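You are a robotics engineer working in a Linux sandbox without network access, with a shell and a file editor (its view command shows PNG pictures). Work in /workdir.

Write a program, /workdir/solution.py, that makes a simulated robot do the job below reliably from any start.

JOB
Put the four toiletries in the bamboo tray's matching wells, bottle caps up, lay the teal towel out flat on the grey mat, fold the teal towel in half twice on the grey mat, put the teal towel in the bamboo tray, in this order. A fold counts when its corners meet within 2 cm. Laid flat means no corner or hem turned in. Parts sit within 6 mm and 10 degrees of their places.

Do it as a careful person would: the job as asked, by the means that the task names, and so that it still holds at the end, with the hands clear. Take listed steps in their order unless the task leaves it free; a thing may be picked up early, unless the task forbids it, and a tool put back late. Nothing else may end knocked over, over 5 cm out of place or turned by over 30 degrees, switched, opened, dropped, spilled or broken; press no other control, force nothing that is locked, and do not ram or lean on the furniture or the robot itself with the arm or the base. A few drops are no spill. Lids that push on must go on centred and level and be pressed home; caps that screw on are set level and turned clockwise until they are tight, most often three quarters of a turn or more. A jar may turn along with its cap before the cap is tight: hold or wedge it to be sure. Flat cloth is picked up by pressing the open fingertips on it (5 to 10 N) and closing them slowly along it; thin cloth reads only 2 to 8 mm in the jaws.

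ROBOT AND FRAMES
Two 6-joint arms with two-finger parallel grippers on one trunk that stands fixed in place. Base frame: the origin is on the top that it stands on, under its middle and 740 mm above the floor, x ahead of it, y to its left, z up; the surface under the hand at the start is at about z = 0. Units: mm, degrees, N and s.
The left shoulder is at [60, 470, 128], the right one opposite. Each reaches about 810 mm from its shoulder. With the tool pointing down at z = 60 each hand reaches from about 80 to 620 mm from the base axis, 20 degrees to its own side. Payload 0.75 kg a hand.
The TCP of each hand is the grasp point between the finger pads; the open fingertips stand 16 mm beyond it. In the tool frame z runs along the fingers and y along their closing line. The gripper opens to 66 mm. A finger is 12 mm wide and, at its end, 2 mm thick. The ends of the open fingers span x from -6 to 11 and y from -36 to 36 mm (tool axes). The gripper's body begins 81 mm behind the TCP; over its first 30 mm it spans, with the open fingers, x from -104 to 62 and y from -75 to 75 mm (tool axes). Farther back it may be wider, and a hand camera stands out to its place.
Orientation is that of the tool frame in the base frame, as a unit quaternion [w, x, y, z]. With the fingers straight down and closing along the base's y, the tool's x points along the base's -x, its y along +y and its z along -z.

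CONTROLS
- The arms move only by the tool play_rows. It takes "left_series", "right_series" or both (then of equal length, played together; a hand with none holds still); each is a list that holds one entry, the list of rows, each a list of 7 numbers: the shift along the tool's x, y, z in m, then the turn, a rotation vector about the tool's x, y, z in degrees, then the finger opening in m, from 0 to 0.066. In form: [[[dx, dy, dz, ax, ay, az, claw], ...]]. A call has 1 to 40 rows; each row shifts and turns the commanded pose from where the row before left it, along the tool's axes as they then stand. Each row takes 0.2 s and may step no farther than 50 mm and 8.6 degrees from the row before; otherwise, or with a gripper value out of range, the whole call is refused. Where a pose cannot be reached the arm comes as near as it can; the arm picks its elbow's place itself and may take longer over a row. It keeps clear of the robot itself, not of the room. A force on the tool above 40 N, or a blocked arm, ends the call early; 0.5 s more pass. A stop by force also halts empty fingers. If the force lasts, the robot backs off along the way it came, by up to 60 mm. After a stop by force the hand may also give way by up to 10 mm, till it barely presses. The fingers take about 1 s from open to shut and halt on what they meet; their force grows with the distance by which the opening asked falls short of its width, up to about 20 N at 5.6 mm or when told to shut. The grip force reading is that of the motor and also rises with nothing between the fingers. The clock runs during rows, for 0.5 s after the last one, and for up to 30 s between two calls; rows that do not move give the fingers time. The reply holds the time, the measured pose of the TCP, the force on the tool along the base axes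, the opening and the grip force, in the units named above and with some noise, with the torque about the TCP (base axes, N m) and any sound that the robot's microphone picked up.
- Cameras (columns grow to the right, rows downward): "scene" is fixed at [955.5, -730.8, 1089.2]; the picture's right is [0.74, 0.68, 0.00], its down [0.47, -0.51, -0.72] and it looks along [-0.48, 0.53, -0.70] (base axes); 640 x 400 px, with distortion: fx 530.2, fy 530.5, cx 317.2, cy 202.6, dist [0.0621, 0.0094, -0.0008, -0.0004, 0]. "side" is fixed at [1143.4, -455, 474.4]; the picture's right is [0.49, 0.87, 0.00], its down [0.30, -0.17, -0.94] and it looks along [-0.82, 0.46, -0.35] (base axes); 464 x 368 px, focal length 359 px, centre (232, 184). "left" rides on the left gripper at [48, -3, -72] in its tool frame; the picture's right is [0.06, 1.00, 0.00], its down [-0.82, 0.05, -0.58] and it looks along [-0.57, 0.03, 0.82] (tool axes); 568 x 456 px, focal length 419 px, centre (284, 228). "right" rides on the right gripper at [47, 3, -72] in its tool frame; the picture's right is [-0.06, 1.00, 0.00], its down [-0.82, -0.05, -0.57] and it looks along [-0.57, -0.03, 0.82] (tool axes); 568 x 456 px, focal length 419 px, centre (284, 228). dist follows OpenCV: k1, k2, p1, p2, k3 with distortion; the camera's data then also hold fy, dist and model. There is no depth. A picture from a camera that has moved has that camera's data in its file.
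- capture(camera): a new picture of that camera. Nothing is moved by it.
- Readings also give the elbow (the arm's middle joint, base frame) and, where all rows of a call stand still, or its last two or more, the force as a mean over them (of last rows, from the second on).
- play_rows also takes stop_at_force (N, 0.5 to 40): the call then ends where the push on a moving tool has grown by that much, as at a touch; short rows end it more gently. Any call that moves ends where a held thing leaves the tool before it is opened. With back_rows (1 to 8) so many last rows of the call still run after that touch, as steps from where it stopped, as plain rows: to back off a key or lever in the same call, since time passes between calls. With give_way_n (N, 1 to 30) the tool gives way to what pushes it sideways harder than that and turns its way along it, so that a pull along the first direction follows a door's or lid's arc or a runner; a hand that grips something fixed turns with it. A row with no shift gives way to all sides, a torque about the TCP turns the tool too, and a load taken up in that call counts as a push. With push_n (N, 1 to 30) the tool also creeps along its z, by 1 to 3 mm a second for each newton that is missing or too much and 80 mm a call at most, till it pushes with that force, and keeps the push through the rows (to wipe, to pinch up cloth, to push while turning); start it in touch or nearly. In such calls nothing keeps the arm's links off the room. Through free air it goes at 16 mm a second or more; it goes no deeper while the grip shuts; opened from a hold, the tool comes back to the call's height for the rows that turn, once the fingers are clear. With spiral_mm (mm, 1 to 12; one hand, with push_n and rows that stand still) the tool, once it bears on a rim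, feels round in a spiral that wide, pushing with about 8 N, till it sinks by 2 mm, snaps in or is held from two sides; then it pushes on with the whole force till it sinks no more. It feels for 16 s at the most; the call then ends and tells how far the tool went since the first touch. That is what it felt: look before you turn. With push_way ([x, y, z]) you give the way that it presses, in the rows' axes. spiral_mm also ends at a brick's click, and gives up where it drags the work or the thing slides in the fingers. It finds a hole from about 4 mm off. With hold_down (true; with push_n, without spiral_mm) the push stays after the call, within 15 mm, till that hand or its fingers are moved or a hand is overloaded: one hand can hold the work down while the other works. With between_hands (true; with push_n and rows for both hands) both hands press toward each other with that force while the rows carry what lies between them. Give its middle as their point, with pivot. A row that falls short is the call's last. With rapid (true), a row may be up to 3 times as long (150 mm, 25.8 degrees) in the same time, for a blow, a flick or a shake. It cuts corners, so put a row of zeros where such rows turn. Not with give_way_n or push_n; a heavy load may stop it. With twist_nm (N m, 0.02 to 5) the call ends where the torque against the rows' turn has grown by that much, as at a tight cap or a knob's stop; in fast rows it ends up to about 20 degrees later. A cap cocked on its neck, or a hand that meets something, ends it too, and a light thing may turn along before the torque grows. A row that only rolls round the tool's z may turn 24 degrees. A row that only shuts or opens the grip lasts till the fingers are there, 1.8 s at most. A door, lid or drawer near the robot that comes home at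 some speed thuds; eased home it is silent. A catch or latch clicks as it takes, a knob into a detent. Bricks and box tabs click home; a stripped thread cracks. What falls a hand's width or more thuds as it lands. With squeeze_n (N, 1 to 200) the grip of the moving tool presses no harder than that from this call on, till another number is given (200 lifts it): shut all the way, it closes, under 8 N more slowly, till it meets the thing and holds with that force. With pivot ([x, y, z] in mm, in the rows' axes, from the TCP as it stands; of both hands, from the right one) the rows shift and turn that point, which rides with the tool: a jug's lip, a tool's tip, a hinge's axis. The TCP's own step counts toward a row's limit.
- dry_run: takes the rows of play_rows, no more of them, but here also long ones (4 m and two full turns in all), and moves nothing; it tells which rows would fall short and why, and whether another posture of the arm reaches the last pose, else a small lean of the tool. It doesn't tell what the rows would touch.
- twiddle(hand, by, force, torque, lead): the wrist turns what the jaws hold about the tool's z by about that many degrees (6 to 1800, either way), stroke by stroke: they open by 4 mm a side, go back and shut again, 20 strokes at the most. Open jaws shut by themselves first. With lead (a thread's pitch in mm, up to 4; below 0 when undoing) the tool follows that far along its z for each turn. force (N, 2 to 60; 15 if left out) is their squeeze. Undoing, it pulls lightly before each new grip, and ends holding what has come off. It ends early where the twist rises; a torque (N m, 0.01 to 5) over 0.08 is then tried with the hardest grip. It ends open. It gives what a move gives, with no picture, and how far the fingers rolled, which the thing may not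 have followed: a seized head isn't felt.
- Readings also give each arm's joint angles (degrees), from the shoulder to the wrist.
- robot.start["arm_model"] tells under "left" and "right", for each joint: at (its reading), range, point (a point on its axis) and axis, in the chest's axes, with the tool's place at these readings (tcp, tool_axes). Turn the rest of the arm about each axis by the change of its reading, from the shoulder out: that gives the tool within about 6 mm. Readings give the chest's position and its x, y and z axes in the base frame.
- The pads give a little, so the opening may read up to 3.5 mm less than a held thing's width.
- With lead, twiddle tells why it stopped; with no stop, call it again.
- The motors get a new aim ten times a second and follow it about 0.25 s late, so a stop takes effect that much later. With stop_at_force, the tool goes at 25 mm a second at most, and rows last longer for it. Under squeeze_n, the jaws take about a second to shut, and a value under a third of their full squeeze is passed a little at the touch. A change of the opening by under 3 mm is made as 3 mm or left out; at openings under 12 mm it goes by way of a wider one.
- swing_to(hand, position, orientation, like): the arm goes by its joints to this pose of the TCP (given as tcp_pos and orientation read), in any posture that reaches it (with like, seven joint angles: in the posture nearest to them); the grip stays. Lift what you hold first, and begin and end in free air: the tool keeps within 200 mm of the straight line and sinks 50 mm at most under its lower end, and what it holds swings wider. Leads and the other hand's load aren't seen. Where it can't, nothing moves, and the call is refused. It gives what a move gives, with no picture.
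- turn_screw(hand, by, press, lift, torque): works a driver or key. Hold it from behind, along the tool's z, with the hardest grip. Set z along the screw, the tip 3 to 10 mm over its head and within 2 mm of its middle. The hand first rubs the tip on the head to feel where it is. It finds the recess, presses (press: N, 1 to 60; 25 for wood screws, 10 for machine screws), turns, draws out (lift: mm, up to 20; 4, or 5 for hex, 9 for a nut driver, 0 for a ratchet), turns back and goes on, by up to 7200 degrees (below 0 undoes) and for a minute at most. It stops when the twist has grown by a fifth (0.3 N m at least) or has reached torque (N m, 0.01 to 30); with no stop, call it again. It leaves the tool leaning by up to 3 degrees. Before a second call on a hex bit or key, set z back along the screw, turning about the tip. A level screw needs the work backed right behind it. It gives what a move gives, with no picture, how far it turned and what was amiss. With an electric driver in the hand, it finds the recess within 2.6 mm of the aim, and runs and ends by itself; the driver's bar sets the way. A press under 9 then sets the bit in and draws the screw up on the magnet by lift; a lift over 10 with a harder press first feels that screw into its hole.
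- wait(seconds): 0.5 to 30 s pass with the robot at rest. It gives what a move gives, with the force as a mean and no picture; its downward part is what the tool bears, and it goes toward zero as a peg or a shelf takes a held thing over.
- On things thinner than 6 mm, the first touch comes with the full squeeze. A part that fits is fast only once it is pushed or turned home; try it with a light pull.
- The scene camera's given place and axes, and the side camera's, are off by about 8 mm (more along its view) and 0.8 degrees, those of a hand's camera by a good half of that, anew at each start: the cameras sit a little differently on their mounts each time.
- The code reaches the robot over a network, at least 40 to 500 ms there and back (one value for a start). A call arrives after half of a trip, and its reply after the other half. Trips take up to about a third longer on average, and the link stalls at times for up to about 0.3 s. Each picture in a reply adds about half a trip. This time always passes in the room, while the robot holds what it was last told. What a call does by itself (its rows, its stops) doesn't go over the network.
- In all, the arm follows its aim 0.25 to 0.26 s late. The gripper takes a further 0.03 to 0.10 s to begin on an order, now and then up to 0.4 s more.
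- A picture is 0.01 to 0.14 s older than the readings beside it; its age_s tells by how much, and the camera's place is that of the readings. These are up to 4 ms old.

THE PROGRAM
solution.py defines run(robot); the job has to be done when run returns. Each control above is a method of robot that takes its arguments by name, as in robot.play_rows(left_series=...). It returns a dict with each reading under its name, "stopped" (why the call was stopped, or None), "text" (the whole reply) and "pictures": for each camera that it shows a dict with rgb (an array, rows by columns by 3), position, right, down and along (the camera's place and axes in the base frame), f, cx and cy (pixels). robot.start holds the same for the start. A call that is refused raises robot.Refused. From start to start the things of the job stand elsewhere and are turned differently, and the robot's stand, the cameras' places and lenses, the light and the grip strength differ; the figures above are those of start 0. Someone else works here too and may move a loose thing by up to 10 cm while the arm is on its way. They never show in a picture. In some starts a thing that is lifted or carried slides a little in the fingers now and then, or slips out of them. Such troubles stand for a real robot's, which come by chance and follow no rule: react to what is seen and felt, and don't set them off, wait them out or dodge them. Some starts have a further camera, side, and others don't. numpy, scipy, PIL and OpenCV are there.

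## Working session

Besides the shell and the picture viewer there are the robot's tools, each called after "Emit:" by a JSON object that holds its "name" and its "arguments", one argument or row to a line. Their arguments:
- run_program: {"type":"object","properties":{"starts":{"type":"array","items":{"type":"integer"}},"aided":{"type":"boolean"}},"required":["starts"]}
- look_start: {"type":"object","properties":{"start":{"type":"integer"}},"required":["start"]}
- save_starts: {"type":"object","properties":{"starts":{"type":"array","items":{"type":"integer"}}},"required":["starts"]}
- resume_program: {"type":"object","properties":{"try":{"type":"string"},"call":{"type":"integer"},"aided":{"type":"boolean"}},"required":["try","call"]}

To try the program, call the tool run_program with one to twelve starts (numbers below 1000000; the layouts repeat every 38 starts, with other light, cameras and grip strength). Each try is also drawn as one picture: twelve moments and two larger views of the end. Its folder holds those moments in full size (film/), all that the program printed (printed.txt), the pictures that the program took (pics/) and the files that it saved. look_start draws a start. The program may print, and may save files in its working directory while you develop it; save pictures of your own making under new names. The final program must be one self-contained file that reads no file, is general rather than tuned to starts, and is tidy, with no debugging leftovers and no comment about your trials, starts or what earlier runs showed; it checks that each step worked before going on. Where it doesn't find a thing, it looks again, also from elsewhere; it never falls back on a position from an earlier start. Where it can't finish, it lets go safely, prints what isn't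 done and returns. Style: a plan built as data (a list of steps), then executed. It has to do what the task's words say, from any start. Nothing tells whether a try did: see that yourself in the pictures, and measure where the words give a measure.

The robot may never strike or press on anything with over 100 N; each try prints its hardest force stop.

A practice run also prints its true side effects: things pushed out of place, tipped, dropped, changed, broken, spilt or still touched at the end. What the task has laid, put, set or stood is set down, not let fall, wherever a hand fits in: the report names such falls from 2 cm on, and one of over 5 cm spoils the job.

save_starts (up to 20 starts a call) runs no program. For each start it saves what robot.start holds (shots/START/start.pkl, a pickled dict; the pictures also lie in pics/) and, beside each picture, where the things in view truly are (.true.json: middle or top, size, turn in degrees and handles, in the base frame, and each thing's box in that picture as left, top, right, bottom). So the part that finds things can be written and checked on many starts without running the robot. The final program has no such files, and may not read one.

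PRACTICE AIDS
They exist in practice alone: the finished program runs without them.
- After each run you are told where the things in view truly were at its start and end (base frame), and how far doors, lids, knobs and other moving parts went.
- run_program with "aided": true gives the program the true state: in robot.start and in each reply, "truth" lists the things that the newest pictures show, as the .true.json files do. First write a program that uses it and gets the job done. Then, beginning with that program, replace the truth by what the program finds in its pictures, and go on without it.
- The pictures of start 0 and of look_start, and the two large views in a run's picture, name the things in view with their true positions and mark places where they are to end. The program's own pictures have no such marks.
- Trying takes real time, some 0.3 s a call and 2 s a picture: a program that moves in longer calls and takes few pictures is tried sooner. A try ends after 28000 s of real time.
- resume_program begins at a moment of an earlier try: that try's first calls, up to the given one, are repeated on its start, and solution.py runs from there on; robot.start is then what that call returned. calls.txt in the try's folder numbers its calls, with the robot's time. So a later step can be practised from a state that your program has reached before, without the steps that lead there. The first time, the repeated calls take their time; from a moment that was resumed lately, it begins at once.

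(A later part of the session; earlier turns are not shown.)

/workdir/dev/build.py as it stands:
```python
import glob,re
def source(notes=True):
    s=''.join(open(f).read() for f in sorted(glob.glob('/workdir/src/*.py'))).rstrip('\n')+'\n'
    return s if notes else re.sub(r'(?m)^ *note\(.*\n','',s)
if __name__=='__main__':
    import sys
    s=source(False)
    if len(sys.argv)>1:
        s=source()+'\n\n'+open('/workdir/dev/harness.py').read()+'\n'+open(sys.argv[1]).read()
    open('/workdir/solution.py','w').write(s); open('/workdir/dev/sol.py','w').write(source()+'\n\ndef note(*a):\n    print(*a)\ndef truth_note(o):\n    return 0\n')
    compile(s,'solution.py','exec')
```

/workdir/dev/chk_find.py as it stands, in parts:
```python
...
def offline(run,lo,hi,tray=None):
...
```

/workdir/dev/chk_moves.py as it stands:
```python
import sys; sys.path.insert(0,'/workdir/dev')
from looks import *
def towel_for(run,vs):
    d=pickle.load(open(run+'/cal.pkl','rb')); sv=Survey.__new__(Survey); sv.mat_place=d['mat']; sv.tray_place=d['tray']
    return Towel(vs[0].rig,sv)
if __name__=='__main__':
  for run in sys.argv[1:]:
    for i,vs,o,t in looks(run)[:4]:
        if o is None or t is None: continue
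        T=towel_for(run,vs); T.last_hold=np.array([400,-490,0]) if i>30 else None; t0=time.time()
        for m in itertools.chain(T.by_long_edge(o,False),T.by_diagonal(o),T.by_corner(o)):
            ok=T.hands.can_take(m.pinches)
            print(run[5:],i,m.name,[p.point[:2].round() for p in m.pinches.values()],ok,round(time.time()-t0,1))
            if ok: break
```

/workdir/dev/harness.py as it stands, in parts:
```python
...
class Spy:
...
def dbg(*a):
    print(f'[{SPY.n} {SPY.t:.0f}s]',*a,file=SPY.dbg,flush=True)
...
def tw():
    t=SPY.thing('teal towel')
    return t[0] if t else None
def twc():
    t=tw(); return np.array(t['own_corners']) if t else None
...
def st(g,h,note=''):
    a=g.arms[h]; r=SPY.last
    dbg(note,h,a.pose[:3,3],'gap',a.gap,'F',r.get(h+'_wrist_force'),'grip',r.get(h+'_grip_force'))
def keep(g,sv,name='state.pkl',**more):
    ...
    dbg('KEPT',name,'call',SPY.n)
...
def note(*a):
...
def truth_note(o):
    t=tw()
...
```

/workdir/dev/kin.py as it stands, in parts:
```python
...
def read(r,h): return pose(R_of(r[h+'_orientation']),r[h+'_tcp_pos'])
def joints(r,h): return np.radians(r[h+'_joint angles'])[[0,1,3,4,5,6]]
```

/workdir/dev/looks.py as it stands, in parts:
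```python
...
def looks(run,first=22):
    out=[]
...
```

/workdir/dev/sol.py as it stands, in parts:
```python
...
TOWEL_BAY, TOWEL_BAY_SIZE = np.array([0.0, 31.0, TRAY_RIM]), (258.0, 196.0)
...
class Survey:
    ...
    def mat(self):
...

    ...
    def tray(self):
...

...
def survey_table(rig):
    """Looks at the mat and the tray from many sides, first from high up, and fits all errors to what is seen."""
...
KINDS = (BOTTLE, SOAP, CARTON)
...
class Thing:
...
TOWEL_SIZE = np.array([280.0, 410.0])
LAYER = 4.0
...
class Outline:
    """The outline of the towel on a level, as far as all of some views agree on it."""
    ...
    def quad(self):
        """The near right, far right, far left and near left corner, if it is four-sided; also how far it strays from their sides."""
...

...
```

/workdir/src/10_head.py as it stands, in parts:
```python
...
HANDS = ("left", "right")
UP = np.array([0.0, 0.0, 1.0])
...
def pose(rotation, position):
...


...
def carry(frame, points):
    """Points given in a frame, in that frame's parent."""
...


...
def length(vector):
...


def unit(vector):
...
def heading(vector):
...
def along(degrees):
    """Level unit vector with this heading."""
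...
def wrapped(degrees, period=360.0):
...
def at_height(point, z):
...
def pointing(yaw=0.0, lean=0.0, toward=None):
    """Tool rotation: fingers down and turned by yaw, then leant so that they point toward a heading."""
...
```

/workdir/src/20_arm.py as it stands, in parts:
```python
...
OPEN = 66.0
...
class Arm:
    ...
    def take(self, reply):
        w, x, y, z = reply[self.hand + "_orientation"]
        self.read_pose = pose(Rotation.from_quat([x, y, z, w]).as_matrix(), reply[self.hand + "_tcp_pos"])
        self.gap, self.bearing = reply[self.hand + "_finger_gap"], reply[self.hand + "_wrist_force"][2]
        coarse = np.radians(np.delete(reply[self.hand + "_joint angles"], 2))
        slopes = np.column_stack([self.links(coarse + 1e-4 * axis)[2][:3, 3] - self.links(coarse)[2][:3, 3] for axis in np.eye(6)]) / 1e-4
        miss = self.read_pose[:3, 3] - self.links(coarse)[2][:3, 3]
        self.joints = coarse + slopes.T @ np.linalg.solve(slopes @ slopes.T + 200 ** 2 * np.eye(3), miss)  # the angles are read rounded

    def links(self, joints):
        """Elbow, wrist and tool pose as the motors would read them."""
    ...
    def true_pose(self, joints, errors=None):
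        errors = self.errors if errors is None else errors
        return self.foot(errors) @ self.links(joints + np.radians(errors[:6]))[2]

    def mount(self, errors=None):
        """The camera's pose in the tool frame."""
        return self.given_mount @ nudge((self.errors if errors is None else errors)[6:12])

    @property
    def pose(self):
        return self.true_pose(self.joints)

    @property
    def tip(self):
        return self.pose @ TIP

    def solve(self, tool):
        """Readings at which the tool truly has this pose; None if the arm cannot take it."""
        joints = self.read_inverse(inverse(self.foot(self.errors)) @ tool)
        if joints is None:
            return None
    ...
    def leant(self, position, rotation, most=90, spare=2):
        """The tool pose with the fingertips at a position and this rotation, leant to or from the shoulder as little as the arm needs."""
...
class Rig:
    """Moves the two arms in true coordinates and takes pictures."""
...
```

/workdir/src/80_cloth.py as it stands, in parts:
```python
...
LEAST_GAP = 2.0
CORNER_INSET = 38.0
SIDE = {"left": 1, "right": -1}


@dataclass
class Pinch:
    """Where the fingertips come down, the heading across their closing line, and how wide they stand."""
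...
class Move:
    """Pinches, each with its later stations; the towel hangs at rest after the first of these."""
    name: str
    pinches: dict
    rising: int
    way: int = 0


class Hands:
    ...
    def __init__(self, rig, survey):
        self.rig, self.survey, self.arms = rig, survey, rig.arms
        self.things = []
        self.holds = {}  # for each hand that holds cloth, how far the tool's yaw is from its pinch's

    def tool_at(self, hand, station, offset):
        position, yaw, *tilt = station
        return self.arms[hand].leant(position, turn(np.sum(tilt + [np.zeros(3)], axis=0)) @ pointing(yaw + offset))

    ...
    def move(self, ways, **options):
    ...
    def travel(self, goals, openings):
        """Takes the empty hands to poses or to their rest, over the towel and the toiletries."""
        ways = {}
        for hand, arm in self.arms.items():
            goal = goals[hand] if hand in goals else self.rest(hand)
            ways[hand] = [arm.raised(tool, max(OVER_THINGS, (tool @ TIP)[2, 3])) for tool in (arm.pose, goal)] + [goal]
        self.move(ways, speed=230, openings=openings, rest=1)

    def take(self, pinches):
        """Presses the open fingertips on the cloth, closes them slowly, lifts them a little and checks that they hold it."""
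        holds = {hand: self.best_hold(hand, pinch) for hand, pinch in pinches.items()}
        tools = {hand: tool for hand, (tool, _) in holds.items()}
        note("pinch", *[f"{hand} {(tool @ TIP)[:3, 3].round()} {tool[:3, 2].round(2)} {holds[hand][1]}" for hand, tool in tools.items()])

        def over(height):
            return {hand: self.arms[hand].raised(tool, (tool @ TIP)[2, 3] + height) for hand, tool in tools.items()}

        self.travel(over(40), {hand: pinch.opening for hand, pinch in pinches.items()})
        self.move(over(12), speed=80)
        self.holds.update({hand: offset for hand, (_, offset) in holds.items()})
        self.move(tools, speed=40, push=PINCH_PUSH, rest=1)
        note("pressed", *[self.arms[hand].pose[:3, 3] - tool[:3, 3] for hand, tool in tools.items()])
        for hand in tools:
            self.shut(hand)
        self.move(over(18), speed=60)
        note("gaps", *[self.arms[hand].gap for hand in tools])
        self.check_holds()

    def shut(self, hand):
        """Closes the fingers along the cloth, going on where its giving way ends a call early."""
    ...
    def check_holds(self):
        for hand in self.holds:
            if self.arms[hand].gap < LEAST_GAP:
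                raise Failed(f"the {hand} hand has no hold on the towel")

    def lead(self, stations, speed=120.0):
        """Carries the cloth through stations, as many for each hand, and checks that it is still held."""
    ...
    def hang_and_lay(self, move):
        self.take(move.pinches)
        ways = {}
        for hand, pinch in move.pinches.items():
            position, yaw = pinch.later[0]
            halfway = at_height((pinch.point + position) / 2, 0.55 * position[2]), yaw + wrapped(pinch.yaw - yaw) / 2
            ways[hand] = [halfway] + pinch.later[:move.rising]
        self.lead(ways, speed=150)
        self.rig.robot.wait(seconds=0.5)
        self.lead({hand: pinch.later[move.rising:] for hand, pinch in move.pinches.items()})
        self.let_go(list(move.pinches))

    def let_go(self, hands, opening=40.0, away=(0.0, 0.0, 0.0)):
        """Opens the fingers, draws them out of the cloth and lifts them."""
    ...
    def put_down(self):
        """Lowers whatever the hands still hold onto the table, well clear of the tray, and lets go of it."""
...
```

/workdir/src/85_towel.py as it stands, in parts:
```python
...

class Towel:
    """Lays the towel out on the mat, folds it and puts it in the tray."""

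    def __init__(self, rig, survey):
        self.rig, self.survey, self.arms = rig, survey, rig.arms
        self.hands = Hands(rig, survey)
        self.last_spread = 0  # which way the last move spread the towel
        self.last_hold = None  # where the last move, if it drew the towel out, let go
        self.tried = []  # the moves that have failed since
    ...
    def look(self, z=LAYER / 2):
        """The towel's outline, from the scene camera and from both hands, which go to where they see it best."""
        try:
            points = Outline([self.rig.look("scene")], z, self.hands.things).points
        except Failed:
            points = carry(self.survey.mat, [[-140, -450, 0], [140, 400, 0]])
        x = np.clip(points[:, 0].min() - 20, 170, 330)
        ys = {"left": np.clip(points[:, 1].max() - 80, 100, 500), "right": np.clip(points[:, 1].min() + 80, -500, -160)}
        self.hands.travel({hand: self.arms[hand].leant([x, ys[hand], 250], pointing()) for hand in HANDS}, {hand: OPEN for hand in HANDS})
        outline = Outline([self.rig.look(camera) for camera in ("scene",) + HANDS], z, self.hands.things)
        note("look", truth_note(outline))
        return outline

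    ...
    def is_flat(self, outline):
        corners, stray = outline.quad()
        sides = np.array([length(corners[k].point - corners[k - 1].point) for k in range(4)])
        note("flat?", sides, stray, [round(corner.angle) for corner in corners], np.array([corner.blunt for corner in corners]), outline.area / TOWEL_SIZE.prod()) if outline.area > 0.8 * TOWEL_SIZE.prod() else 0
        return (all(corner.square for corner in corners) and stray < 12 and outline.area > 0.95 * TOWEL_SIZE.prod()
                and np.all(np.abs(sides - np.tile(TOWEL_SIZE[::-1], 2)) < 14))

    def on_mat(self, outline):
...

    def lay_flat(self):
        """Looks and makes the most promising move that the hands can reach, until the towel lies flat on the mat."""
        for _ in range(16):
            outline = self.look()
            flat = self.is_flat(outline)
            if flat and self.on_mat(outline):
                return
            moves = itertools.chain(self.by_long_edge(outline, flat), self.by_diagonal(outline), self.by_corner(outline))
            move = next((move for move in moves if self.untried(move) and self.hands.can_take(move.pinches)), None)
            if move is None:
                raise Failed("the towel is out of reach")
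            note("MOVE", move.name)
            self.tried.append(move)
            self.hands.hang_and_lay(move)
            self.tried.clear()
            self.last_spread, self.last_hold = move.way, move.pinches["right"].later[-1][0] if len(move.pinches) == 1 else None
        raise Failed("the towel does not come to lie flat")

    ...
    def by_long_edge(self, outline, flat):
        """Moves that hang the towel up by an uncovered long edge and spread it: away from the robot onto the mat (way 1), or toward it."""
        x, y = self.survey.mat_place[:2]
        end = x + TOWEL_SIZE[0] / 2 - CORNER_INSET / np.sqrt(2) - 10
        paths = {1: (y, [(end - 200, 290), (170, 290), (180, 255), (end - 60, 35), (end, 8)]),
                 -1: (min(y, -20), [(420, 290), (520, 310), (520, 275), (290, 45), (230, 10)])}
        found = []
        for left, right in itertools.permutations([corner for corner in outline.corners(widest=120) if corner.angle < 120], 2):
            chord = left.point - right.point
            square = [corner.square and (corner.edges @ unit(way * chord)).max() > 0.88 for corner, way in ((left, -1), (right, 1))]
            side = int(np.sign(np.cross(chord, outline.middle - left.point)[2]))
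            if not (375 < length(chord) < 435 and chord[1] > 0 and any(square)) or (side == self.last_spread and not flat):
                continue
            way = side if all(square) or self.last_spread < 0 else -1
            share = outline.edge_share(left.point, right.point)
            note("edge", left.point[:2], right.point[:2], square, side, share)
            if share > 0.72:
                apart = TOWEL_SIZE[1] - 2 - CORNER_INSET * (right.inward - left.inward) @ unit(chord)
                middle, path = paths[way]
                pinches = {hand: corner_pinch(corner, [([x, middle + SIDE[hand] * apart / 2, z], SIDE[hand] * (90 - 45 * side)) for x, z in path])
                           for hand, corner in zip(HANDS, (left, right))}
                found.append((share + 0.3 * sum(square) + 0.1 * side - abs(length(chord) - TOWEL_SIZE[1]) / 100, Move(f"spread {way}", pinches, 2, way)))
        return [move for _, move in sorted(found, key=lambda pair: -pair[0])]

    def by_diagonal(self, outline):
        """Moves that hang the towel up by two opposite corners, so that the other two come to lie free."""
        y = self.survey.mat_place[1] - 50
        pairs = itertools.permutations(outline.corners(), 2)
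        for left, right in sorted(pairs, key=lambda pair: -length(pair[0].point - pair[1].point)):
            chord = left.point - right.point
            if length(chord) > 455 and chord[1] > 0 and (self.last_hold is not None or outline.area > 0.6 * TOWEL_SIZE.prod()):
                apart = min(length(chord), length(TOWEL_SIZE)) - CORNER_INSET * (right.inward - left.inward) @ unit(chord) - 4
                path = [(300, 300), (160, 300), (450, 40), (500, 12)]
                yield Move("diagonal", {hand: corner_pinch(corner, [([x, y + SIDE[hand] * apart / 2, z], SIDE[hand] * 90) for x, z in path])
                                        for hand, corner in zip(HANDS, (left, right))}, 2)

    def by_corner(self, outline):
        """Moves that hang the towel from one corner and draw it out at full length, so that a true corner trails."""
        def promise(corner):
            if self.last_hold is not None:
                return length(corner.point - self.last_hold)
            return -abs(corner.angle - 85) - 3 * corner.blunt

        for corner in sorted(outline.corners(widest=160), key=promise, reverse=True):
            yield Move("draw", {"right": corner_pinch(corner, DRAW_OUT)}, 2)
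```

```bash
cd /workdir && python3 - <<'E'
p='src/80_cloth.py'; s=open(p).read()
s=s.replace('''@dataclass
class Move:''','''def hem_pinch(hem, inward, layers):
    """A pinch with one finger just outside a point on a hem, set a little lower, and the other on the cloth."""
    inset, opening, tilt, _ = HEM_PINCHES[layers]
    across = np.cross(inward, UP)
    return Pinch(hem + inset * inward + UP * layers, heading(across), opening, tilt * across)


@dataclass
class Move:''')
s=s.replace("CORNER_INSET = 38.0\n","CORNER_INSET = 38.0\nHEM_PINCHES = {1: (15, 44, 0, LEAST_GAP), 2: (17, 48, 7, 6.0), 4: (22, 60, 9, 12.0)}  # by layers: inset, opening, tilt, least gap\n")
s=s.replace("def take(self, pinches):","def take(self, pinches, layers=1):").replace('''        self.check_holds()

    def shut''','''        self.least_gap = HEM_PINCHES[layers][3]
        self.check_holds()

    def shut''').replace('''            if self.arms[hand].gap < LEAST_GAP:
                raise''','''            if self.arms[hand].gap < self.least_gap:
                raise''').replace('''from its pinch's
''','''from its pinch's
        self.least_gap = LEAST_GAP
''')
s=s.replace('''        ways = {}
        for hand, pinch in move.pinches.items():
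            position, yaw = pinch.later[0]
            halfway = at_height((pinch.point + position) / 2, 0.55 * position[2]), yaw + wrapped(pinch.yaw - yaw) / 2
            ways[hand] = [halfway] + pinch.later[:move.rising]
        self.lead(ways, speed=150)
''','''        ways = {}
        for hand, pinch in move.pinches.items():
            arm, (position, yaw) = self.arms[hand], pinch.later[0]
            roll = arm.solve(self.tool_at(hand, pinch.later[0], self.holds[hand]))[5] - arm.joints[5]
            turned = wrapped(yaw - pinch.yaw + arm.sense * np.degrees(roll)) - arm.sense * np.degrees(roll)  # the way that the wrist can go
            ways[hand] = [(at_height((pinch.point + position) / 2, 0.55 * position[2]), yaw - turned / 2)] + pinch.later[:2]
        self.lead(ways, speed=150)
''').replace("pinch.later[move.rising:]","pinch.later[2:]").replace("    rising: int\n","").replace("the towel hangs at rest after the first of these","the towel hangs at rest at the second of these")
s=s.replace('''        for hand, arm in self.arms.items():
            goal = goals''','''        for hand in set(HANDS) - set(self.holds):
            arm = self.arms[hand]
            goal = goals''').replace("set(HANDS) - set(self.holds)","self.free")
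s=s.replace('''    def tool_at(''','''    @property
    def free(self):
        return [hand for hand in HANDS if hand not in self.holds]

    def tool_at(''')
open(p,'w').write(s)

p='src/85_towel.py'; s=open(p).read()
s=s.replace(", pinches, 2, way)",", pinches, way)").replace("(left, right))}, 2)","(left, right))})").replace("DRAW_OUT)}, 2)","DRAW_OUT)})")
s=s.replace("from both hands","from the free hands").replace('''        self.hands.travel({hand: self.arms[hand].leant([x, ys[hand], 250], pointing()) for hand in HANDS}, {hand: OPEN for hand in HANDS})
        outline = Outline([self.rig.look(camera) for camera in ("scene",) + HANDS], z, self.hands.things)
''','''        free = self.hands.free
        self.hands.travel({hand: self.arms[hand].leant([x, ys[hand], 250], pointing()) for hand in free}, {hand: OPEN for hand in free})
        outline = Outline([self.rig.look(camera) for camera in ["scene"] + free], z, self.hands.things)
''')
s=s.replace('''    def lay_flat(self):
        """Looks and makes the most promising move that the hands can reach, until the towel lies flat on the mat."""
        for _ in range(16):
            outline = self.look()
            flat = self.is_flat(outline)
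            if flat and self.on_mat(outline):
                return
''','''    def lay_flat(self):
        """Looks and makes the most promising move that the hands can reach, until the towel lies flat on the mat."""
        for _ in range(16):
            outline = self.look()
            flat = self.is_flat(outline)
            if flat and self.on_mat(outline):
                return outline
''')
s+='''
    # ------------------------------------------------------------ folding and packing

    def arc(self, start, end, pinch, heights):
        """Stations over which a hem is turned over from start to end, with the fingers pointing ever more back at the fold."""
        across = np.cross(unit(at_height(end - start, 0)), UP)
        turned = wrapped(heading(across) - pinch.yaw)
        return [(at_height(start + share * (end - start), z), pinch.yaw + share * turned, pinch.tilt, -20 * share * across) for share, z in heights]

    def fold_along(self, outline):
        """Lays the far long edge on the near one, with a hand at either end."""
        near_right, far_right, far_left, near_left = (corner.point for corner in outline.quad()[0])
        leftward = unit(far_left + near_left - far_right - near_right)
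        inward = np.cross(UP, leftward)
        pinches = {}
        for hand, far, near in (("left", far_left, near_left), ("right", far_right, near_right)):
            aside = -SIDE[hand] * 20 * leftward
            pinch = pinches[hand] = hem_pinch(far + aside, inward, 1)
            pinch.later = self.arc(pinch.point, near + aside + 5 * leftward - (29 + 15) * inward, pinch, FIRST_ARC)
        self.hands.take(pinches)
        note("pinched", truth_now(self.rig))
        self.hands.lead({hand: pinch.later[:-1] for hand, pinch in pinches.items()}, speed=100)
        self.hands.lead({hand: pinch.later[-1:] for hand, pinch in pinches.items()}, speed=60)
        note("held", truth_now(self.rig))
        self.hands.let_go(HANDS, 40, 15 * inward)

    def fold_across(self, outline):
        """Draws the strip to the right, till its left end is within the right hand's reach, and lays its right end on that."""
        near_right, _, _, near_left = (corner.point for corner in outline.quad()[0])
        inward = unit(near_left - near_right)
        aside = 68 * np.cross(inward, UP)
        pinch = hem_pinch(near_right + aside, inward, 2)
        drawn = max(20, near_left[1] - 60) * inward
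        start = at_height(pinch.point - drawn, 25)
        pinch.later = self.arc(start, near_left - drawn + aside - 48 * inward, pinch, SECOND_ARC)
        self.hands.take({"right": pinch}, layers=2)
        self.hands.lead({"right": [(start, pinch.yaw, pinch.tilt)]}, speed=80)
        near_left = self.look(LAYER).quad()[0][3].point
        self.hands.travel({}, {})
        inward = unit(at_height(near_left + aside - start, 0))
        stations = self.arc(start, near_left + 68 * np.cross(inward, UP) - 35 * inward, pinch, SECOND_ARC)
        self.hands.lead({"right": stations[:-1]}, speed=100)
        self.hands.lead({"right": stations[-1:]}, speed=60)
        note("held", truth_now(self.rig))
        self.hands.let_go(["right"], 44, 18 * inward)

    def pack(self, outline):
        """Hangs the folded towel by its open end and lays it down in the tray's bay, the fold first."""
        near_right, far_right, far_left, near_left = (corner.point for corner in outline.quad()[0])
        inward = unit(near_right + far_right - near_left - far_left)
        pinch = hem_pinch(near_left + 68 * np.cross(UP, inward), inward, 4)
        bay, yaw = self.survey.tray @ pose(np.eye(3), at_height(TOWEL_BAY, 0)), self.survey.tray_place[2] - 90
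        pinch.later = [(pinch.point + 40 * inward + 110 * UP, pinch.yaw), (pinch.point + 90 * inward + 270 * UP, pinch.yaw)]
        pinch.later += [(carry(bay, [x, y, z]), yaw, tilt * along(yaw)) for x, y, z, tilt in INTO_BAY]
        self.hands.take({"left": pinch}, layers=4)
        self.hands.lead({"left": pinch.later[:4]}, speed=100)
        self.rig.robot.wait(seconds=0.5)
        self.hands.lead({"left": pinch.later[4:]}, speed=70)
        note("held", truth_now(self.rig))
        self.hands.let_go(["left"], 50, -15 * bay[:3, 0])
'''
s=s.replace("class Towel:",'''FIRST_ARC = [(0.15, 65), (0.5, 95), (0.8, 65), (1, 22)]  # share of the way, height
SECOND_ARC = [(0.1, 80), (0.3, 135), (0.5, 150), (0.7, 125), (0.87, 75), (1, 30)]
INTO_BAY = [(100, -60, 290, 0), (118, 0, 220, 0), (112, 0, 178, 0), (-12, 0, 65, 15), (-58, 0, 32, 20)]  # from the bay's middle; tilt


class Towel:''').replace("15)]\n\n\nFIRST_ARC","15)]\nFIRST_ARC")
s=s.replace("and np.all(np.abs(sides - np.tile(TOWEL_SIZE[::-1], 2)) < 14))","and np.all(np.abs(sides - np.tile(TOWEL_SIZE[::-1], 2)) < 14))").replace("stray < 12","stray < 20")
open(p,'w').write(s)
open('dev/harness.py','a').write('''def truth_now(g):
    g.look('scene'); t=tw()
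    return t and np.array(t['own_corners']).astype(int).tolist()
def quad_note(o):
    cs,stray=o.quad(); P=np.array([c.point[:2] for c in cs]); C=twc()
    d=np.linalg.norm(C[:,None,:2]-C[None,:,:2],axis=2)
    dbg('QUAD',P.round().astype(int).tolist(),'sides',length(P-np.roll(P,1,axis=0)),'ang',[round(c.angle) for c in cs],'stray',round(stray,1),'pairs',d[np.triu_indices(4,1)].round().astype(int).tolist())
''')
s=open('dev/build.py').read().replace("def truth_note(o):","def truth_now(o):\\n    return 0\\ndef truth_note(o):"); open('dev/build.py','w').write(s)
E
cat > dev/exp_w2.py <<'E'
class Enough(Exception): pass
def run(robot):
    robot=Spy(robot); g=Rig(robot); robot.rig=g
    try:
        sv=survey_table(g); keep(g,sv,'cal.pkl'); T=Towel(g,sv); dbg('mat',sv.mat_place)
        flat=T.is_flat
        def limited(o):
            f=flat(o)
            if SPY.t>215 and not (f and T.on_mat(o)): raise Enough()
            return f
        T.is_flat=limited; o=None
        for k in range(5):
            try:
                o=T.lay_flat(); keep(g,sv,'flat.pkl'); break
            except Failed as f:
                dbg('FAILED',f); T.hands.put_down()
        quad_note(o)
        for step,z,name in ((T.fold_along,4,'once'),(T.fold_across,8,'twice'),(T.pack,14,'packed')):
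            dbg('MOVE',name)
            step(o); o=T.look(z); quad_note(o); keep(g,sv,name+'.pkl')
    except Enough: keep(g,sv,'end.pkl')
    except Failed as f: dbg('FAILED',f)
    except Exception: dbg(_tb.format_exc())
E
python3 dev/build.py dev/exp_w2.py
cat > dev/fake.py <<'E'
"""A kinematic stand-in: executes rows exactly, so that programs can be dry-tested offline."""
import sys; sys.path.insert(0,'/workdir/dev')
from chk_moves import *
class Kin:
    def __init__(s,g): s.g=g; s.gap={h:66. for h in HANDS}; s.cloth=4.
    def reply(s):
        r={'stopped':None}
        for h,a in s.g.arms.items():
            T=a.links(a.next)[2]; q=Rotation.from_matrix(T[:3,:3]).as_quat()
            r.update({h+'_orientation':np.roll(q,1),h+'_tcp_pos':T[:3,3],h+'_finger_gap':max(s.cloth,a.opening),h+'_wrist_force':[0,0,12],h+'_joint angles':np.insert(np.degrees(a.next),2,0)})
        return r
    def play_rows(s,**k): return s.reply()
    def wait(s,**k): return s.reply()
def kinematic(g):
    k=Kin(g); g.robot=k
    for a in g.arms.values():
        a.next=a.joints.copy()
        def commands(path,push=0.0,a=a): a.next=np.array(path[-1]); return list(path)
        a.commands=commands
    return k
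def shape(T,corners):
    o=Outline.__new__(Outline); c=np.array([at_height(p,0) for p in corners]); o.points=np.concatenate([np.linspace(a,b,int(length(b-a)/2),endpoint=False) for a,b in zip(c,np.roll(c,-1,0))])
    o.seen=np.ones(len(o.points),bool); o.area=cv2.contourArea(o.points[:,:2].astype(np.float32)); o.middle=c.mean(0); o.shades=[]; return o
def rect(x0,x1,y0,y1): return [(x0,y0),(x1,y0),(x1,y1),(x0,y1)]
def seated(T):
    return [Thing(k,T.survey.tray@pose(np.eye(3),at_height(w,k.floor))) for k in KINDS for w in k.wells]
if __name__=='__main__':
  for run in ('runs/026_start28','runs/026_start49','runs/026_start2'):
    i,vs,o,t=looks(run)[0]; T=towel_for(run,vs); k=kinematic(T.rig); x,y=T.survey.mat_place[:2]; T.hands.things=seated(T); print(run,x,y)
    def go(f,*a):
        t0=time.time()
        try: f(*a); print('  ok',round(time.time()-t0,1))
        except Failed as e: print('  FAILED',e); T.hands.holds.clear()
        T.hands.travel({},{})
    go(T.hands.hang_and_lay,next(T.by_corner(o)))
    T.last_hold=np.zeros(3); go(T.hands.hang_and_lay,T.by_long_edge(shape(T,[(410,-465),(430,-46),(165,-24),(160,-150)]),False)[0])
    T.last_spread=-1; go(T.hands.hang_and_lay,T.by_long_edge(shape(T,rect(200,480,min(y,-20)-205,min(y,-20)+205)),False)[0])
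    go(T.fold_along,shape(T,rect(x-140,x+140,y-205,y+205)))
    k.cloth=9; T.look=lambda z: shape(T,rect(x-125,x+15,-365,45))
    go(T.fold_across,shape(T,rect(x-125,x+15,y-205,y+205)))
    k.cloth=16; go(T.pack,shape(T,rect(x-125,x+15,-150,45)))
E
python3 dev/fake.py | grep -v "^pressed\|^shut\|^gaps\|^held\|^pinched"
```

```text
runs/026_start28 384.71386750547555 20.778066994396134
pinch right [ 438. -326.    0.] [ 0.  0. -1.] 0
  ok 0.5
edge [430. -46.] [ 410. -465.] [np.True_, np.False_] 1 0.9793715511109755
pinch left [401. -71.   0.] [-0.13 -0.39 -0.91] 210 right [ 398. -429.    0.] [ 0.  0. -1.] 180
  ok 0.6
edge [480. 185.] [ 480. -225.] [np.True_, np.True_] 1 0.969706531406743
pinch left [453. 158.   0.] [ 0.  0. -1.] 180 right [ 453. -198.    0.] [ 0.  0. -1.] 180
  ok 0.6
pinch left [510. 206.   1.] [ 0.  0. -1.] 180 right [ 510. -164.    1.] [ 0.  0. -1.] 0
  ok 0.2
pinch right [ 328. -167.    2.] [-0.    0.12 -0.99] 0
  ok 0.2
pinch left [328.  23.   4.] [ 0.   -0.16 -0.99] 180
  ok 0.2
runs/026_start49 436.3132768409175 -83.91674633312586
pinch right [ 502. -425.    0.] [ 0.  0. -1.] 0
  ok 0.5
edge [430. -46.] [ 410. -465.] [np.True_, np.False_] 1 0.9793715511109755
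pinch left [401. -71.   0.] [-0.13 -0.39 -0.91] 210 right [ 398. -429.    0.] [ 0.  0. -1.] 0
  ok 0.6
edge [480.   121.08] [ 480.   -288.92] [np.True_, np.True_] 1 0.969706531406741
pinch left [453.  94.   0.] [ 0.  0. -1.] 180 right [ 453. -262.    0.] [ 0.  0. -1.] 0
  ok 0.7
pinch left [561. 101.   1.] [-0.   -0.31 -0.95] 180 right [ 561. -269.    1.] [ 0.  0. -1.] 0
  ok 0.2
pinch right [ 379. -272.    2.] [ 0.    0.12 -0.99] 0
  ok 0.2
pinch left [379.  23.   4.] [-0.   -0.16 -0.99] 0
  ok 0.2
runs/026_start2 379.2633991561258 -28.440827855954637
pinch right [ 356. -242.    0.] [ 0.  0. -1.] 0
  ok 0.5
edge [430. -46.] [ 410. -465.] [np.True_, np.False_] 1 0.9793715511109755
pinch left [401. -71.   0.] [-0.13 -0.39 -0.91] 210 right [ 398. -429.    0.] [ 0.  0. -1.] 0
  ok 0.6
edge [480.   176.56] [ 480.   -233.44] [np.True_, np.True_] 1 0.9694561721621725
pinch left [453. 150.   0.] [ 0.  0. -1.] 180 right [ 453. -207.    0.] [ 0.  0. -1.] 180
  ok 0.6
pinch left [504. 157.   1.] [ 0.  0. -1.] 180 right [ 504. -213.    1.] [ 0.  0. -1.] 0
  ok 0.2
pinch right [ 322. -216.    2.] [ 0.    0.12 -0.99] 0
  ok 0.2
pinch left [322.  23.   4.] [-0.   -0.16 -0.99] 0
  ok 0.2
```

Emit:
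{"name": "run_program", "arguments": {
  "starts": [2,3,6,9,10,11,13,14,24,28,15,17],
  "aided": true
}}

```text
start 2: the program ran to its end; ended at 251 s after 129 calls; force stops 0; side effects: none; picture: runs/027_start2/film.png
truly, at the start (base frame, mm): boxed soap middle [529.0, 256.0, 11.0], turned 83.0 degrees; toothpaste carton middle [549.0, 385.0, 38.0], turned 10.0 degrees; little shampoo bottle middle [357.0, 556.0, 39.0], turned 119.0 degrees; little shampoo bottle middle [540.0, 462.0, 39.0], turned 42.0 degrees; teal towel middle [422.0, -357.0, 21.0], its own corners [[448.0, -384.0, 3.0], [376.0, -462.0, 10.0], [349.0, -208.0, 3.0], [566.0, -333.0, 3.0]], 35% lying open; grey mat top [385.0, -30.0, 0.0], turned 90.0 degrees; bamboo tray top [338.0, 391.0, 6.0], turned 90.0 degrees; bamboo tray middle [338.0, 360.0, 12.0], turned 90.0 degrees
truly, at the end (base frame, mm): boxed soap middle [529.0, 256.0, 11.0], turned 83.0 degrees; toothpaste carton middle [549.0, 385.0, 38.0], turned 10.0 degrees; little shampoo bottle middle [357.0, 556.0, 39.0], turned 119.0 degrees; little shampoo bottle middle [540.0, 462.0, 39.0], turned 42.0 degrees; teal towel middle [436.0, -76.0, 7.0], its own corners [[516.0, 165.0, 18.0], [283.0, 22.0, 3.0], [532.0, -306.0, 6.0], [308.0, -183.0, 8.0]], 55% lying open; grey mat top [385.0, -30.0, 0.0], turned 90.0 degrees; bamboo tray top [338.0, 391.0, 6.0], turned 90.0 degrees; bamboo tray middle [338.0, 360.0, 12.0], turned 90.0 degrees

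start 3: the program ran to its end; ended at 249 s after 115 calls; force stops 0; side effects: none; picture: runs/027_start3/film.png
truly, at the start (base frame, mm): boxed soap middle [536.0, 225.0, 11.0], turned 174.0 degrees; toothpaste carton middle [516.0, 326.0, 38.0], turned -106.0 degrees; little shampoo bottle middle [484.0, 562.0, 39.0], turned -95.0 degrees; little shampoo bottle middle [523.0, 493.0, 39.0], turned -88.0 degrees; teal towel middle [416.0, -374.0, 20.0], its own corners [[431.0, -411.0, 2.0], [329.0, -455.0, 19.0], [398.0, -223.0, 3.0], [560.0, -387.0, 3.0]], 34% lying open; grey mat top [385.0, -30.0, 0.0], turned 90.0 degrees; bamboo tray top [338.0, 391.0, 6.0], turned 90.0 degrees; bamboo tray middle [338.0, 360.0, 12.0], turned 90.0 degrees
truly, at the end (base frame, mm): boxed soap middle [536.0, 225.0, 11.0], turned 174.0 degrees; toothpaste carton middle [516.0, 326.0, 38.0], turned -106.0 degrees; little shampoo bottle middle [484.0, 562.0, 39.0], turned -95.0 degrees; little shampoo bottle middle [523.0, 493.0, 39.0], turned -88.0 degrees; teal towel middle [329.0, -291.0, 13.0], its own corners [[444.0, -358.0, 31.0], [361.0, -375.0, 42.0], [278.0, -182.0, 3.0], [260.0, -67.0, 3.0]], 40% lying open; grey mat top [385.0, -30.0, 0.0], turned 90.0 degrees; bamboo tray top [338.0, 391.0, 6.0], turned 90.0 degrees; bamboo tray middle [338.0, 360.0, 12.0], turned 90.0 degrees

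start 6: the program ran to its end; ended at 231 s after 112 calls; force stops 0; side effects: none; picture: runs/027_start6/film.png
truly, at the start (base frame, mm): boxed soap middle [567.0, 199.0, 11.0], turned 173.0 degrees; toothpaste carton middle [596.0, 340.0, 38.0], turned -178.0 degrees; little shampoo bottle middle [415.0, 507.0, 39.0], turned 162.0 degrees; little shampoo bottle middle [596.0, 483.0, 39.0], turned -140.0 degrees; teal towel middle [431.0, -429.0, 20.0], its own corners [[432.0, -471.0, 3.0], [323.0, -478.0, 17.0], [480.0, -307.0, 3.0], [565.0, -487.0, 3.0]], 33% lying open; grey mat top [435.0, -80.0, 0.0], turned 90.0 degrees; bamboo tray top [388.0, 341.0, 6.0], turned 90.0 degrees; bamboo tray middle [388.0, 310.0, 12.0], turned 90.0 degrees
truly, at the end (base frame, mm): boxed soap middle [567.0, 199.0, 11.0], turned 173.0 degrees; toothpaste carton middle [596.0, 340.0, 38.0], turned -178.0 degrees; little shampoo bottle middle [415.0, 507.0, 39.0], turned 162.0 degrees; little shampoo bottle middle [596.0, 483.0, 39.0], turned -140.0 degrees; teal towel middle [438.0, -127.0, 8.0], its own corners [[522.0, -375.0, 14.0], [295.0, -208.0, 5.0], [527.0, 108.0, 4.0], [289.0, -36.0, 3.0]], 57% lying open; grey mat top [435.0, -80.0, 0.0], turned 90.0 degrees; bamboo tray top [388.0, 341.0, 6.0], turned 90.0 degrees; bamboo tray middle [388.0, 310.0, 12.0], turned 90.0 degrees; tea service leaflet middle [-176.0, -40.0, 133.0], turned -90.0 degrees

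start 9: the program ran to its end; ended at 223 s after 109 calls; force stops 0; side effects: none; picture: runs/027_start9/film.png
truly, at the start (base frame, mm): boxed soap middle [537.0, 223.0, 11.0], turned -68.0 degrees; toothpaste carton middle [520.0, 398.0, 38.0], turned 166.0 degrees; little shampoo bottle middle [433.0, 551.0, 39.0], turned -137.0 degrees; little shampoo bottle middle [557.0, 465.0, 39.0], turned -144.0 degrees; teal towel middle [429.0, -360.0, 22.0], its own corners [[443.0, -400.0, 3.0], [343.0, -438.0, 13.0], [443.0, -230.0, 3.0], [545.0, -376.0, 4.0]], 30% lying open; grey mat top [385.0, -30.0, 0.0], turned 90.0 degrees; bamboo tray top [338.0, 391.0, 6.0], turned 90.0 degrees; bamboo tray middle [338.0, 360.0, 12.0], turned 90.0 degrees
truly, at the end (base frame, mm): boxed soap middle [537.0, 223.0, 11.0], turned -68.0 degrees; toothpaste carton middle [520.0, 398.0, 38.0], turned 166.0 degrees; little shampoo bottle middle [433.0, 551.0, 39.0], turned -137.0 degrees; little shampoo bottle middle [557.0, 465.0, 39.0], turned -144.0 degrees; teal towel middle [298.0, -238.0, 10.0], its own corners [[415.0, -319.0, 3.0], [427.0, -440.0, 7.0], [406.0, -84.0, 3.0], [128.0, -63.0, 8.0]], 53% lying open; grey mat top [385.0, -30.0, 0.0], turned 90.0 degrees; bamboo tray top [338.0, 391.0, 6.0], turned 90.0 degrees; bamboo tray middle [338.0, 360.0, 12.0], turned 90.0 degrees

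start 10: the program ran to its end; ended at 246 s after 123 calls; force stops 0; side effects: none; picture: runs/027_start10/film.png
truly, at the start (base frame, mm): boxed soap middle [518.0, 402.0, 11.0], turned 2.0 degrees; toothpaste carton middle [553.0, 293.0, 38.0], turned 72.0 degrees; little shampoo bottle middle [466.0, 529.0, 39.0], turned -1.0 degrees; little shampoo bottle middle [528.0, 565.0, 39.0], turned -25.0 degrees; teal towel middle [429.0, -368.0, 22.0], its own corners [[458.0, -401.0, 3.0], [375.0, -468.0, 11.0], [402.0, -242.0, 3.0], [545.0, -331.0, 4.0]], 31% lying open; grey mat top [385.0, -30.0, 0.0], turned 90.0 degrees; bamboo tray top [338.0, 391.0, 6.0], turned 90.0 degrees; bamboo tray middle [338.0, 360.0, 12.0], turned 90.0 degrees
truly, at the end (base frame, mm): boxed soap middle [518.0, 402.0, 11.0], turned 2.0 degrees; toothpaste carton middle [553.0, 293.0, 38.0], turned 72.0 degrees; little shampoo bottle middle [466.0, 529.0, 39.0], turned -1.0 degrees; little shampoo bottle middle [528.0, 565.0, 39.0], turned -25.0 degrees; teal towel middle [431.0, -88.0, 7.0], its own corners [[305.0, -201.0, 3.0], [480.0, -332.0, 4.0], [289.0, 34.0, 9.0], [516.0, 151.0, 10.0]], 56% lying open; grey mat top [385.0, -30.0, 0.0], turned 90.0 degrees; bamboo tray top [338.0, 391.0, 6.0], turned 90.0 degrees; bamboo tray middle [338.0, 360.0, 12.0], turned 90.0 degrees

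start 11: the program ran to its end; ended at 219 s after 100 calls; force stops 0; side effects: none; picture: runs/027_start11/film.png
truly, at the start (base frame, mm): boxed soap middle [573.0, 194.0, 11.0], turned 26.0 degrees; toothpaste carton middle [540.0, 486.0, 38.0], turned 141.0 degrees; little shampoo bottle middle [556.0, 293.0, 39.0], turned -102.0 degrees; little shampoo bottle middle [620.0, 361.0, 39.0], turned 45.0 degrees; teal towel middle [402.0, -459.0, 22.0], its own corners [[429.0, -487.0, 3.0], [353.0, -562.0, 14.0], [361.0, -335.0, 3.0], [542.0, -417.0, 3.0]], 31% lying open; grey mat top [435.0, -80.0, 0.0], turned 90.0 degrees; bamboo tray top [388.0, 341.0, 6.0], turned 90.0 degrees; bamboo tray middle [388.0, 310.0, 12.0], turned 90.0 degrees
truly, at the end (base frame, mm): boxed soap middle [573.0, 194.0, 11.0], turned 26.0 degrees; toothpaste carton middle [540.0, 486.0, 38.0], turned 141.0 degrees; little shampoo bottle middle [556.0, 293.0, 39.0], turned -102.0 degrees; little shampoo bottle middle [620.0, 361.0, 39.0], turned 45.0 degrees; teal towel middle [440.0, -126.0, 13.0], its own corners [[516.0, 89.0, 24.0], [431.0, -13.0, 3.0], [554.0, -343.0, 19.0], [369.0, -183.0, 3.0]], 36% lying open; grey mat top [435.0, -80.0, 0.0], turned 90.0 degrees; bamboo tray top [388.0, 341.0, 6.0], turned 90.0 degrees; bamboo tray middle [388.0, 310.0, 12.0], turned 90.0 degrees

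start 13: the program ran to its end; ended at 218 s after 112 calls; force stops 0; side effects: none; picture: runs/027_start13/film.png
truly, at the start (base frame, mm): boxed soap middle [555.0, 222.0, 11.0], turned -180.0 degrees; toothpaste carton middle [534.0, 308.0, 38.0], turned -19.0 degrees; little shampoo bottle middle [551.0, 422.0, 39.0], turned -107.0 degrees; little shampoo bottle middle [561.0, 492.0, 39.0], turned 123.0 degrees; teal towel middle [414.0, -422.0, 20.0], its own corners [[439.0, -445.0, 2.0], [372.0, -528.0, 14.0], [358.0, -302.0, 3.0], [548.0, -373.0, 3.0]], 33% lying open; grey mat top [385.0, -30.0, 0.0], turned 90.0 degrees; bamboo tray top [338.0, 391.0, 6.0], turned 90.0 degrees; bamboo tray middle [338.0, 360.0, 12.0], turned 90.0 degrees
truly, at the end (base frame, mm): boxed soap middle [555.0, 222.0, 11.0], turned -180.0 degrees; toothpaste carton middle [534.0, 308.0, 38.0], turned -19.0 degrees; little shampoo bottle middle [551.0, 422.0, 39.0], turned -107.0 degrees; little shampoo bottle middle [561.0, 492.0, 39.0], turned 123.0 degrees; teal towel middle [349.0, -33.0, 4.0], its own corners [[452.0, -220.0, 3.0], [198.0, -231.0, 4.0], [202.0, 159.0, 20.0], [480.0, 173.0, 3.0]], 92% lying open; grey mat top [385.0, -30.0, 0.0], turned 90.0 degrees; bamboo tray top [338.0, 391.0, 6.0], turned 90.0 degrees; bamboo tray middle [338.0, 360.0, 12.0], turned 90.0 degrees

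start 14: the program ran to its end; ended at 253 s after 129 calls; force stops 0; side effects: none; picture: runs/027_start14/film.png
truly, at the start (base frame, mm): boxed soap middle [548.0, 263.0, 11.0], turned -179.0 degrees; toothpaste carton middle [512.0, 335.0, 38.0], turned -106.0 degrees; little shampoo bottle middle [569.0, 342.0, 39.0], turned -5.0 degrees; little shampoo bottle middle [540.0, 421.0, 39.0], turned -162.0 degrees; teal towel middle [420.0, -324.0, 20.0], its own corners [[441.0, -356.0, 2.0], [377.0, -429.0, 8.0], [354.0, -182.0, 3.0], [546.0, -299.0, 3.0]], 33% lying open; grey mat top [385.0, -30.0, 0.0], turned 90.0 degrees; bamboo tray top [338.0, 391.0, 6.0], turned 90.0 degrees; bamboo tray middle [338.0, 360.0, 12.0], turned 90.0 degrees
truly, at the end (base frame, mm): boxed soap middle [548.0, 263.0, 11.0], turned -179.0 degrees; toothpaste carton middle [512.0, 335.0, 38.0], turned -106.0 degrees; little shampoo bottle middle [569.0, 342.0, 39.0], turned -5.0 degrees; little shampoo bottle middle [540.0, 421.0, 39.0], turned -162.0 degrees; teal towel middle [371.0, -32.0, 4.0], its own corners [[516.0, 164.0, 24.0], [242.0, 173.0, 3.0], [246.0, -245.0, 3.0], [522.0, -226.0, 3.0]], 93% lying open; grey mat top [385.0, -30.0, 0.0], turned 90.0 degrees; bamboo tray top [338.0, 391.0, 6.0], turned 90.0 degrees; bamboo tray middle [338.0, 360.0, 12.0], turned 90.0 degrees

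start 24: the program ran to its end; ended at 228 s after 119 calls; force stops 0; side effects: none; picture: runs/027_start24/film.png
truly, at the start (base frame, mm): boxed soap middle [587.0, 204.0, 11.0], turned 164.0 degrees; toothpaste carton middle [429.0, 537.0, 38.0], turned 144.0 degrees; little shampoo bottle middle [560.0, 432.0, 39.0], turned -12.0 degrees; little shampoo bottle middle [576.0, 332.0, 39.0], turned -89.0 degrees; teal towel middle [399.0, -403.0, 20.0], its own corners [[427.0, -431.0, 3.0], [360.0, -513.0, 16.0], [344.0, -287.0, 3.0], [534.0, -332.0, 5.0]], 33% lying open; grey mat top [435.0, -80.0, 0.0], turned 90.0 degrees; bamboo tray top [388.0, 341.0, 6.0], turned 90.0 degrees; bamboo tray middle [388.0, 310.0, 12.0], turned 90.0 degrees
truly, at the end (base frame, mm): boxed soap middle [587.0, 204.0, 11.0], turned 164.0 degrees; toothpaste carton middle [429.0, 537.0, 38.0], turned 144.0 degrees; little shampoo bottle middle [560.0, 432.0, 39.0], turned -12.0 degrees; little shampoo bottle middle [576.0, 332.0, 39.0], turned -89.0 degrees; teal towel middle [439.0, -110.0, 8.0], its own corners [[307.0, -6.0, 13.0], [528.0, 117.0, 13.0], [289.0, -201.0, 5.0], [512.0, -348.0, 14.0]], 56% lying open; grey mat top [435.0, -80.0, 0.0], turned 90.0 degrees; bamboo tray top [388.0, 341.0, 6.0], turned 90.0 degrees; bamboo tray middle [388.0, 310.0, 12.0], turned 90.0 degrees

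start 28: the program ran to its end; ended at 222 s after 119 calls; force stops 0; side effects: none; picture: runs/027_start28/film.png
truly, at the start (base frame, mm): boxed soap middle [530.0, 334.0, 11.0], turned -65.0 degrees; toothpaste carton middle [530.0, 628.0, 38.0], turned -156.0 degrees; little shampoo bottle middle [512.0, 517.0, 39.0], turned -173.0 degrees; little shampoo bottle middle [534.0, 440.0, 39.0], turned 144.0 degrees; teal towel middle [340.0, -344.0, 20.0], its own corners [[363.0, -382.0, 3.0], [259.0, -434.0, 17.0], [321.0, -210.0, 4.0], [477.0, -330.0, 3.0]], 33% lying open; grey mat top [385.0, 20.0, 0.0], turned 90.0 degrees; bamboo tray top [338.0, 441.0, 6.0], turned 90.0 degrees; bamboo tray middle [338.0, 410.0, 12.0], turned 90.0 degrees
truly, at the end (base frame, mm): boxed soap middle [530.0, 334.0, 11.0], turned -65.0 degrees; toothpaste carton middle [530.0, 628.0, 38.0], turned -156.0 degrees; little shampoo bottle middle [512.0, 517.0, 39.0], turned -173.0 degrees; little shampoo bottle middle [534.0, 440.0, 39.0], turned 144.0 degrees; teal towel middle [317.0, -296.0, 14.0], its own corners [[255.0, -99.0, 3.0], [344.0, -151.0, 9.0], [433.0, -403.0, 17.0], [378.0, -345.0, 3.0]], 37% lying open; grey mat top [385.0, 20.0, 0.0], turned 90.0 degrees; bamboo tray top [338.0, 441.0, 6.0], turned 90.0 degrees; bamboo tray middle [338.0, 410.0, 12.0], turned 90.0 degrees

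start 15: the program ran to its end; ended at 239 s after 115 calls; force stops 0; side effects: none; picture: runs/027_start15/film.png
truly, at the start (base frame, mm): boxed soap middle [558.0, 245.0, 11.0], turned 129.0 degrees; toothpaste carton middle [535.0, 377.0, 38.0], turned -65.0 degrees; little shampoo bottle middle [541.0, 574.0, 39.0], turned -134.0 degrees; little shampoo bottle middle [551.0, 453.0, 39.0], turned -52.0 degrees; teal towel middle [368.0, -375.0, 20.0], its own corners [[407.0, -400.0, 3.0], [326.0, -482.0, 14.0], [319.0, -255.0, 3.0], [500.0, -320.0, 3.0]], 32% lying open; grey mat top [385.0, -30.0, 0.0], turned 90.0 degrees; bamboo tray top [338.0, 391.0, 6.0], turned 90.0 degrees; bamboo tray middle [338.0, 360.0, 12.0], turned 90.0 degrees
truly, at the end (base frame, mm): boxed soap middle [558.0, 245.0, 11.0], turned 129.0 degrees; toothpaste carton middle [535.0, 377.0, 38.0], turned -65.0 degrees; little shampoo bottle middle [541.0, 574.0, 39.0], turned -134.0 degrees; little shampoo bottle middle [551.0, 453.0, 39.0], turned -52.0 degrees; teal towel middle [384.0, -28.0, 6.0], its own corners [[252.0, 171.0, 12.0], [526.0, 169.0, 3.0], [523.0, -213.0, 3.0], [292.0, -237.0, 3.0]], 81% lying open; grey mat top [385.0, -30.0, 0.0], turned 90.0 degrees; bamboo tray top [338.0, 391.0, 6.0], turned 90.0 degrees; bamboo tray middle [338.0, 360.0, 12.0], turned 90.0 degrees

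start 17: the program ran to its end; ended at 231 s after 123 calls; force stops 0; side effects: none; picture: runs/027_start17/film.png
truly, at the start (base frame, mm): boxed soap middle [573.0, 166.0, 11.0], turned 67.0 degrees; toothpaste carton middle [598.0, 327.0, 38.0], turned -10.0 degrees; little shampoo bottle middle [593.0, 430.0, 39.0], turned -84.0 degrees; little shampoo bottle middle [615.0, 261.0, 39.0], turned -2.0 degrees; teal towel middle [383.0, -447.0, 20.0], its own corners [[409.0, -480.0, 3.0], [339.0, -554.0, 7.0], [323.0, -324.0, 3.0], [531.0, -405.0, 3.0]], 36% lying open; grey mat top [435.0, -80.0, 0.0], turned 90.0 degrees; bamboo tray top [388.0, 341.0, 6.0], turned 90.0 degrees; bamboo tray middle [388.0, 310.0, 12.0], turned 90.0 degrees
truly, at the end (base frame, mm): boxed soap middle [573.0, 166.0, 11.0], turned 67.0 degrees; toothpaste carton middle [598.0, 327.0, 38.0], turned -10.0 degrees; little shampoo bottle middle [593.0, 430.0, 39.0], turned -84.0 degrees; little shampoo bottle middle [615.0, 261.0, 39.0], turned -2.0 degrees; teal towel middle [312.0, -229.0, 8.0], its own corners [[423.0, -60.0, 4.0], [137.0, -49.0, 3.0], [414.0, -200.0, 3.0], [429.0, -449.0, 27.0]], 62% lying open; grey mat top [435.0, -80.0, 0.0], turned 90.0 degrees; bamboo tray top [388.0, 341.0, 6.0], turned 90.0 degrees; bamboo tray middle [388.0, 310.0, 12.0], turned 90.0 degrees; tea service leaflet middle [-176.0, -40.0, 133.0], turned -90.0 degrees
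```

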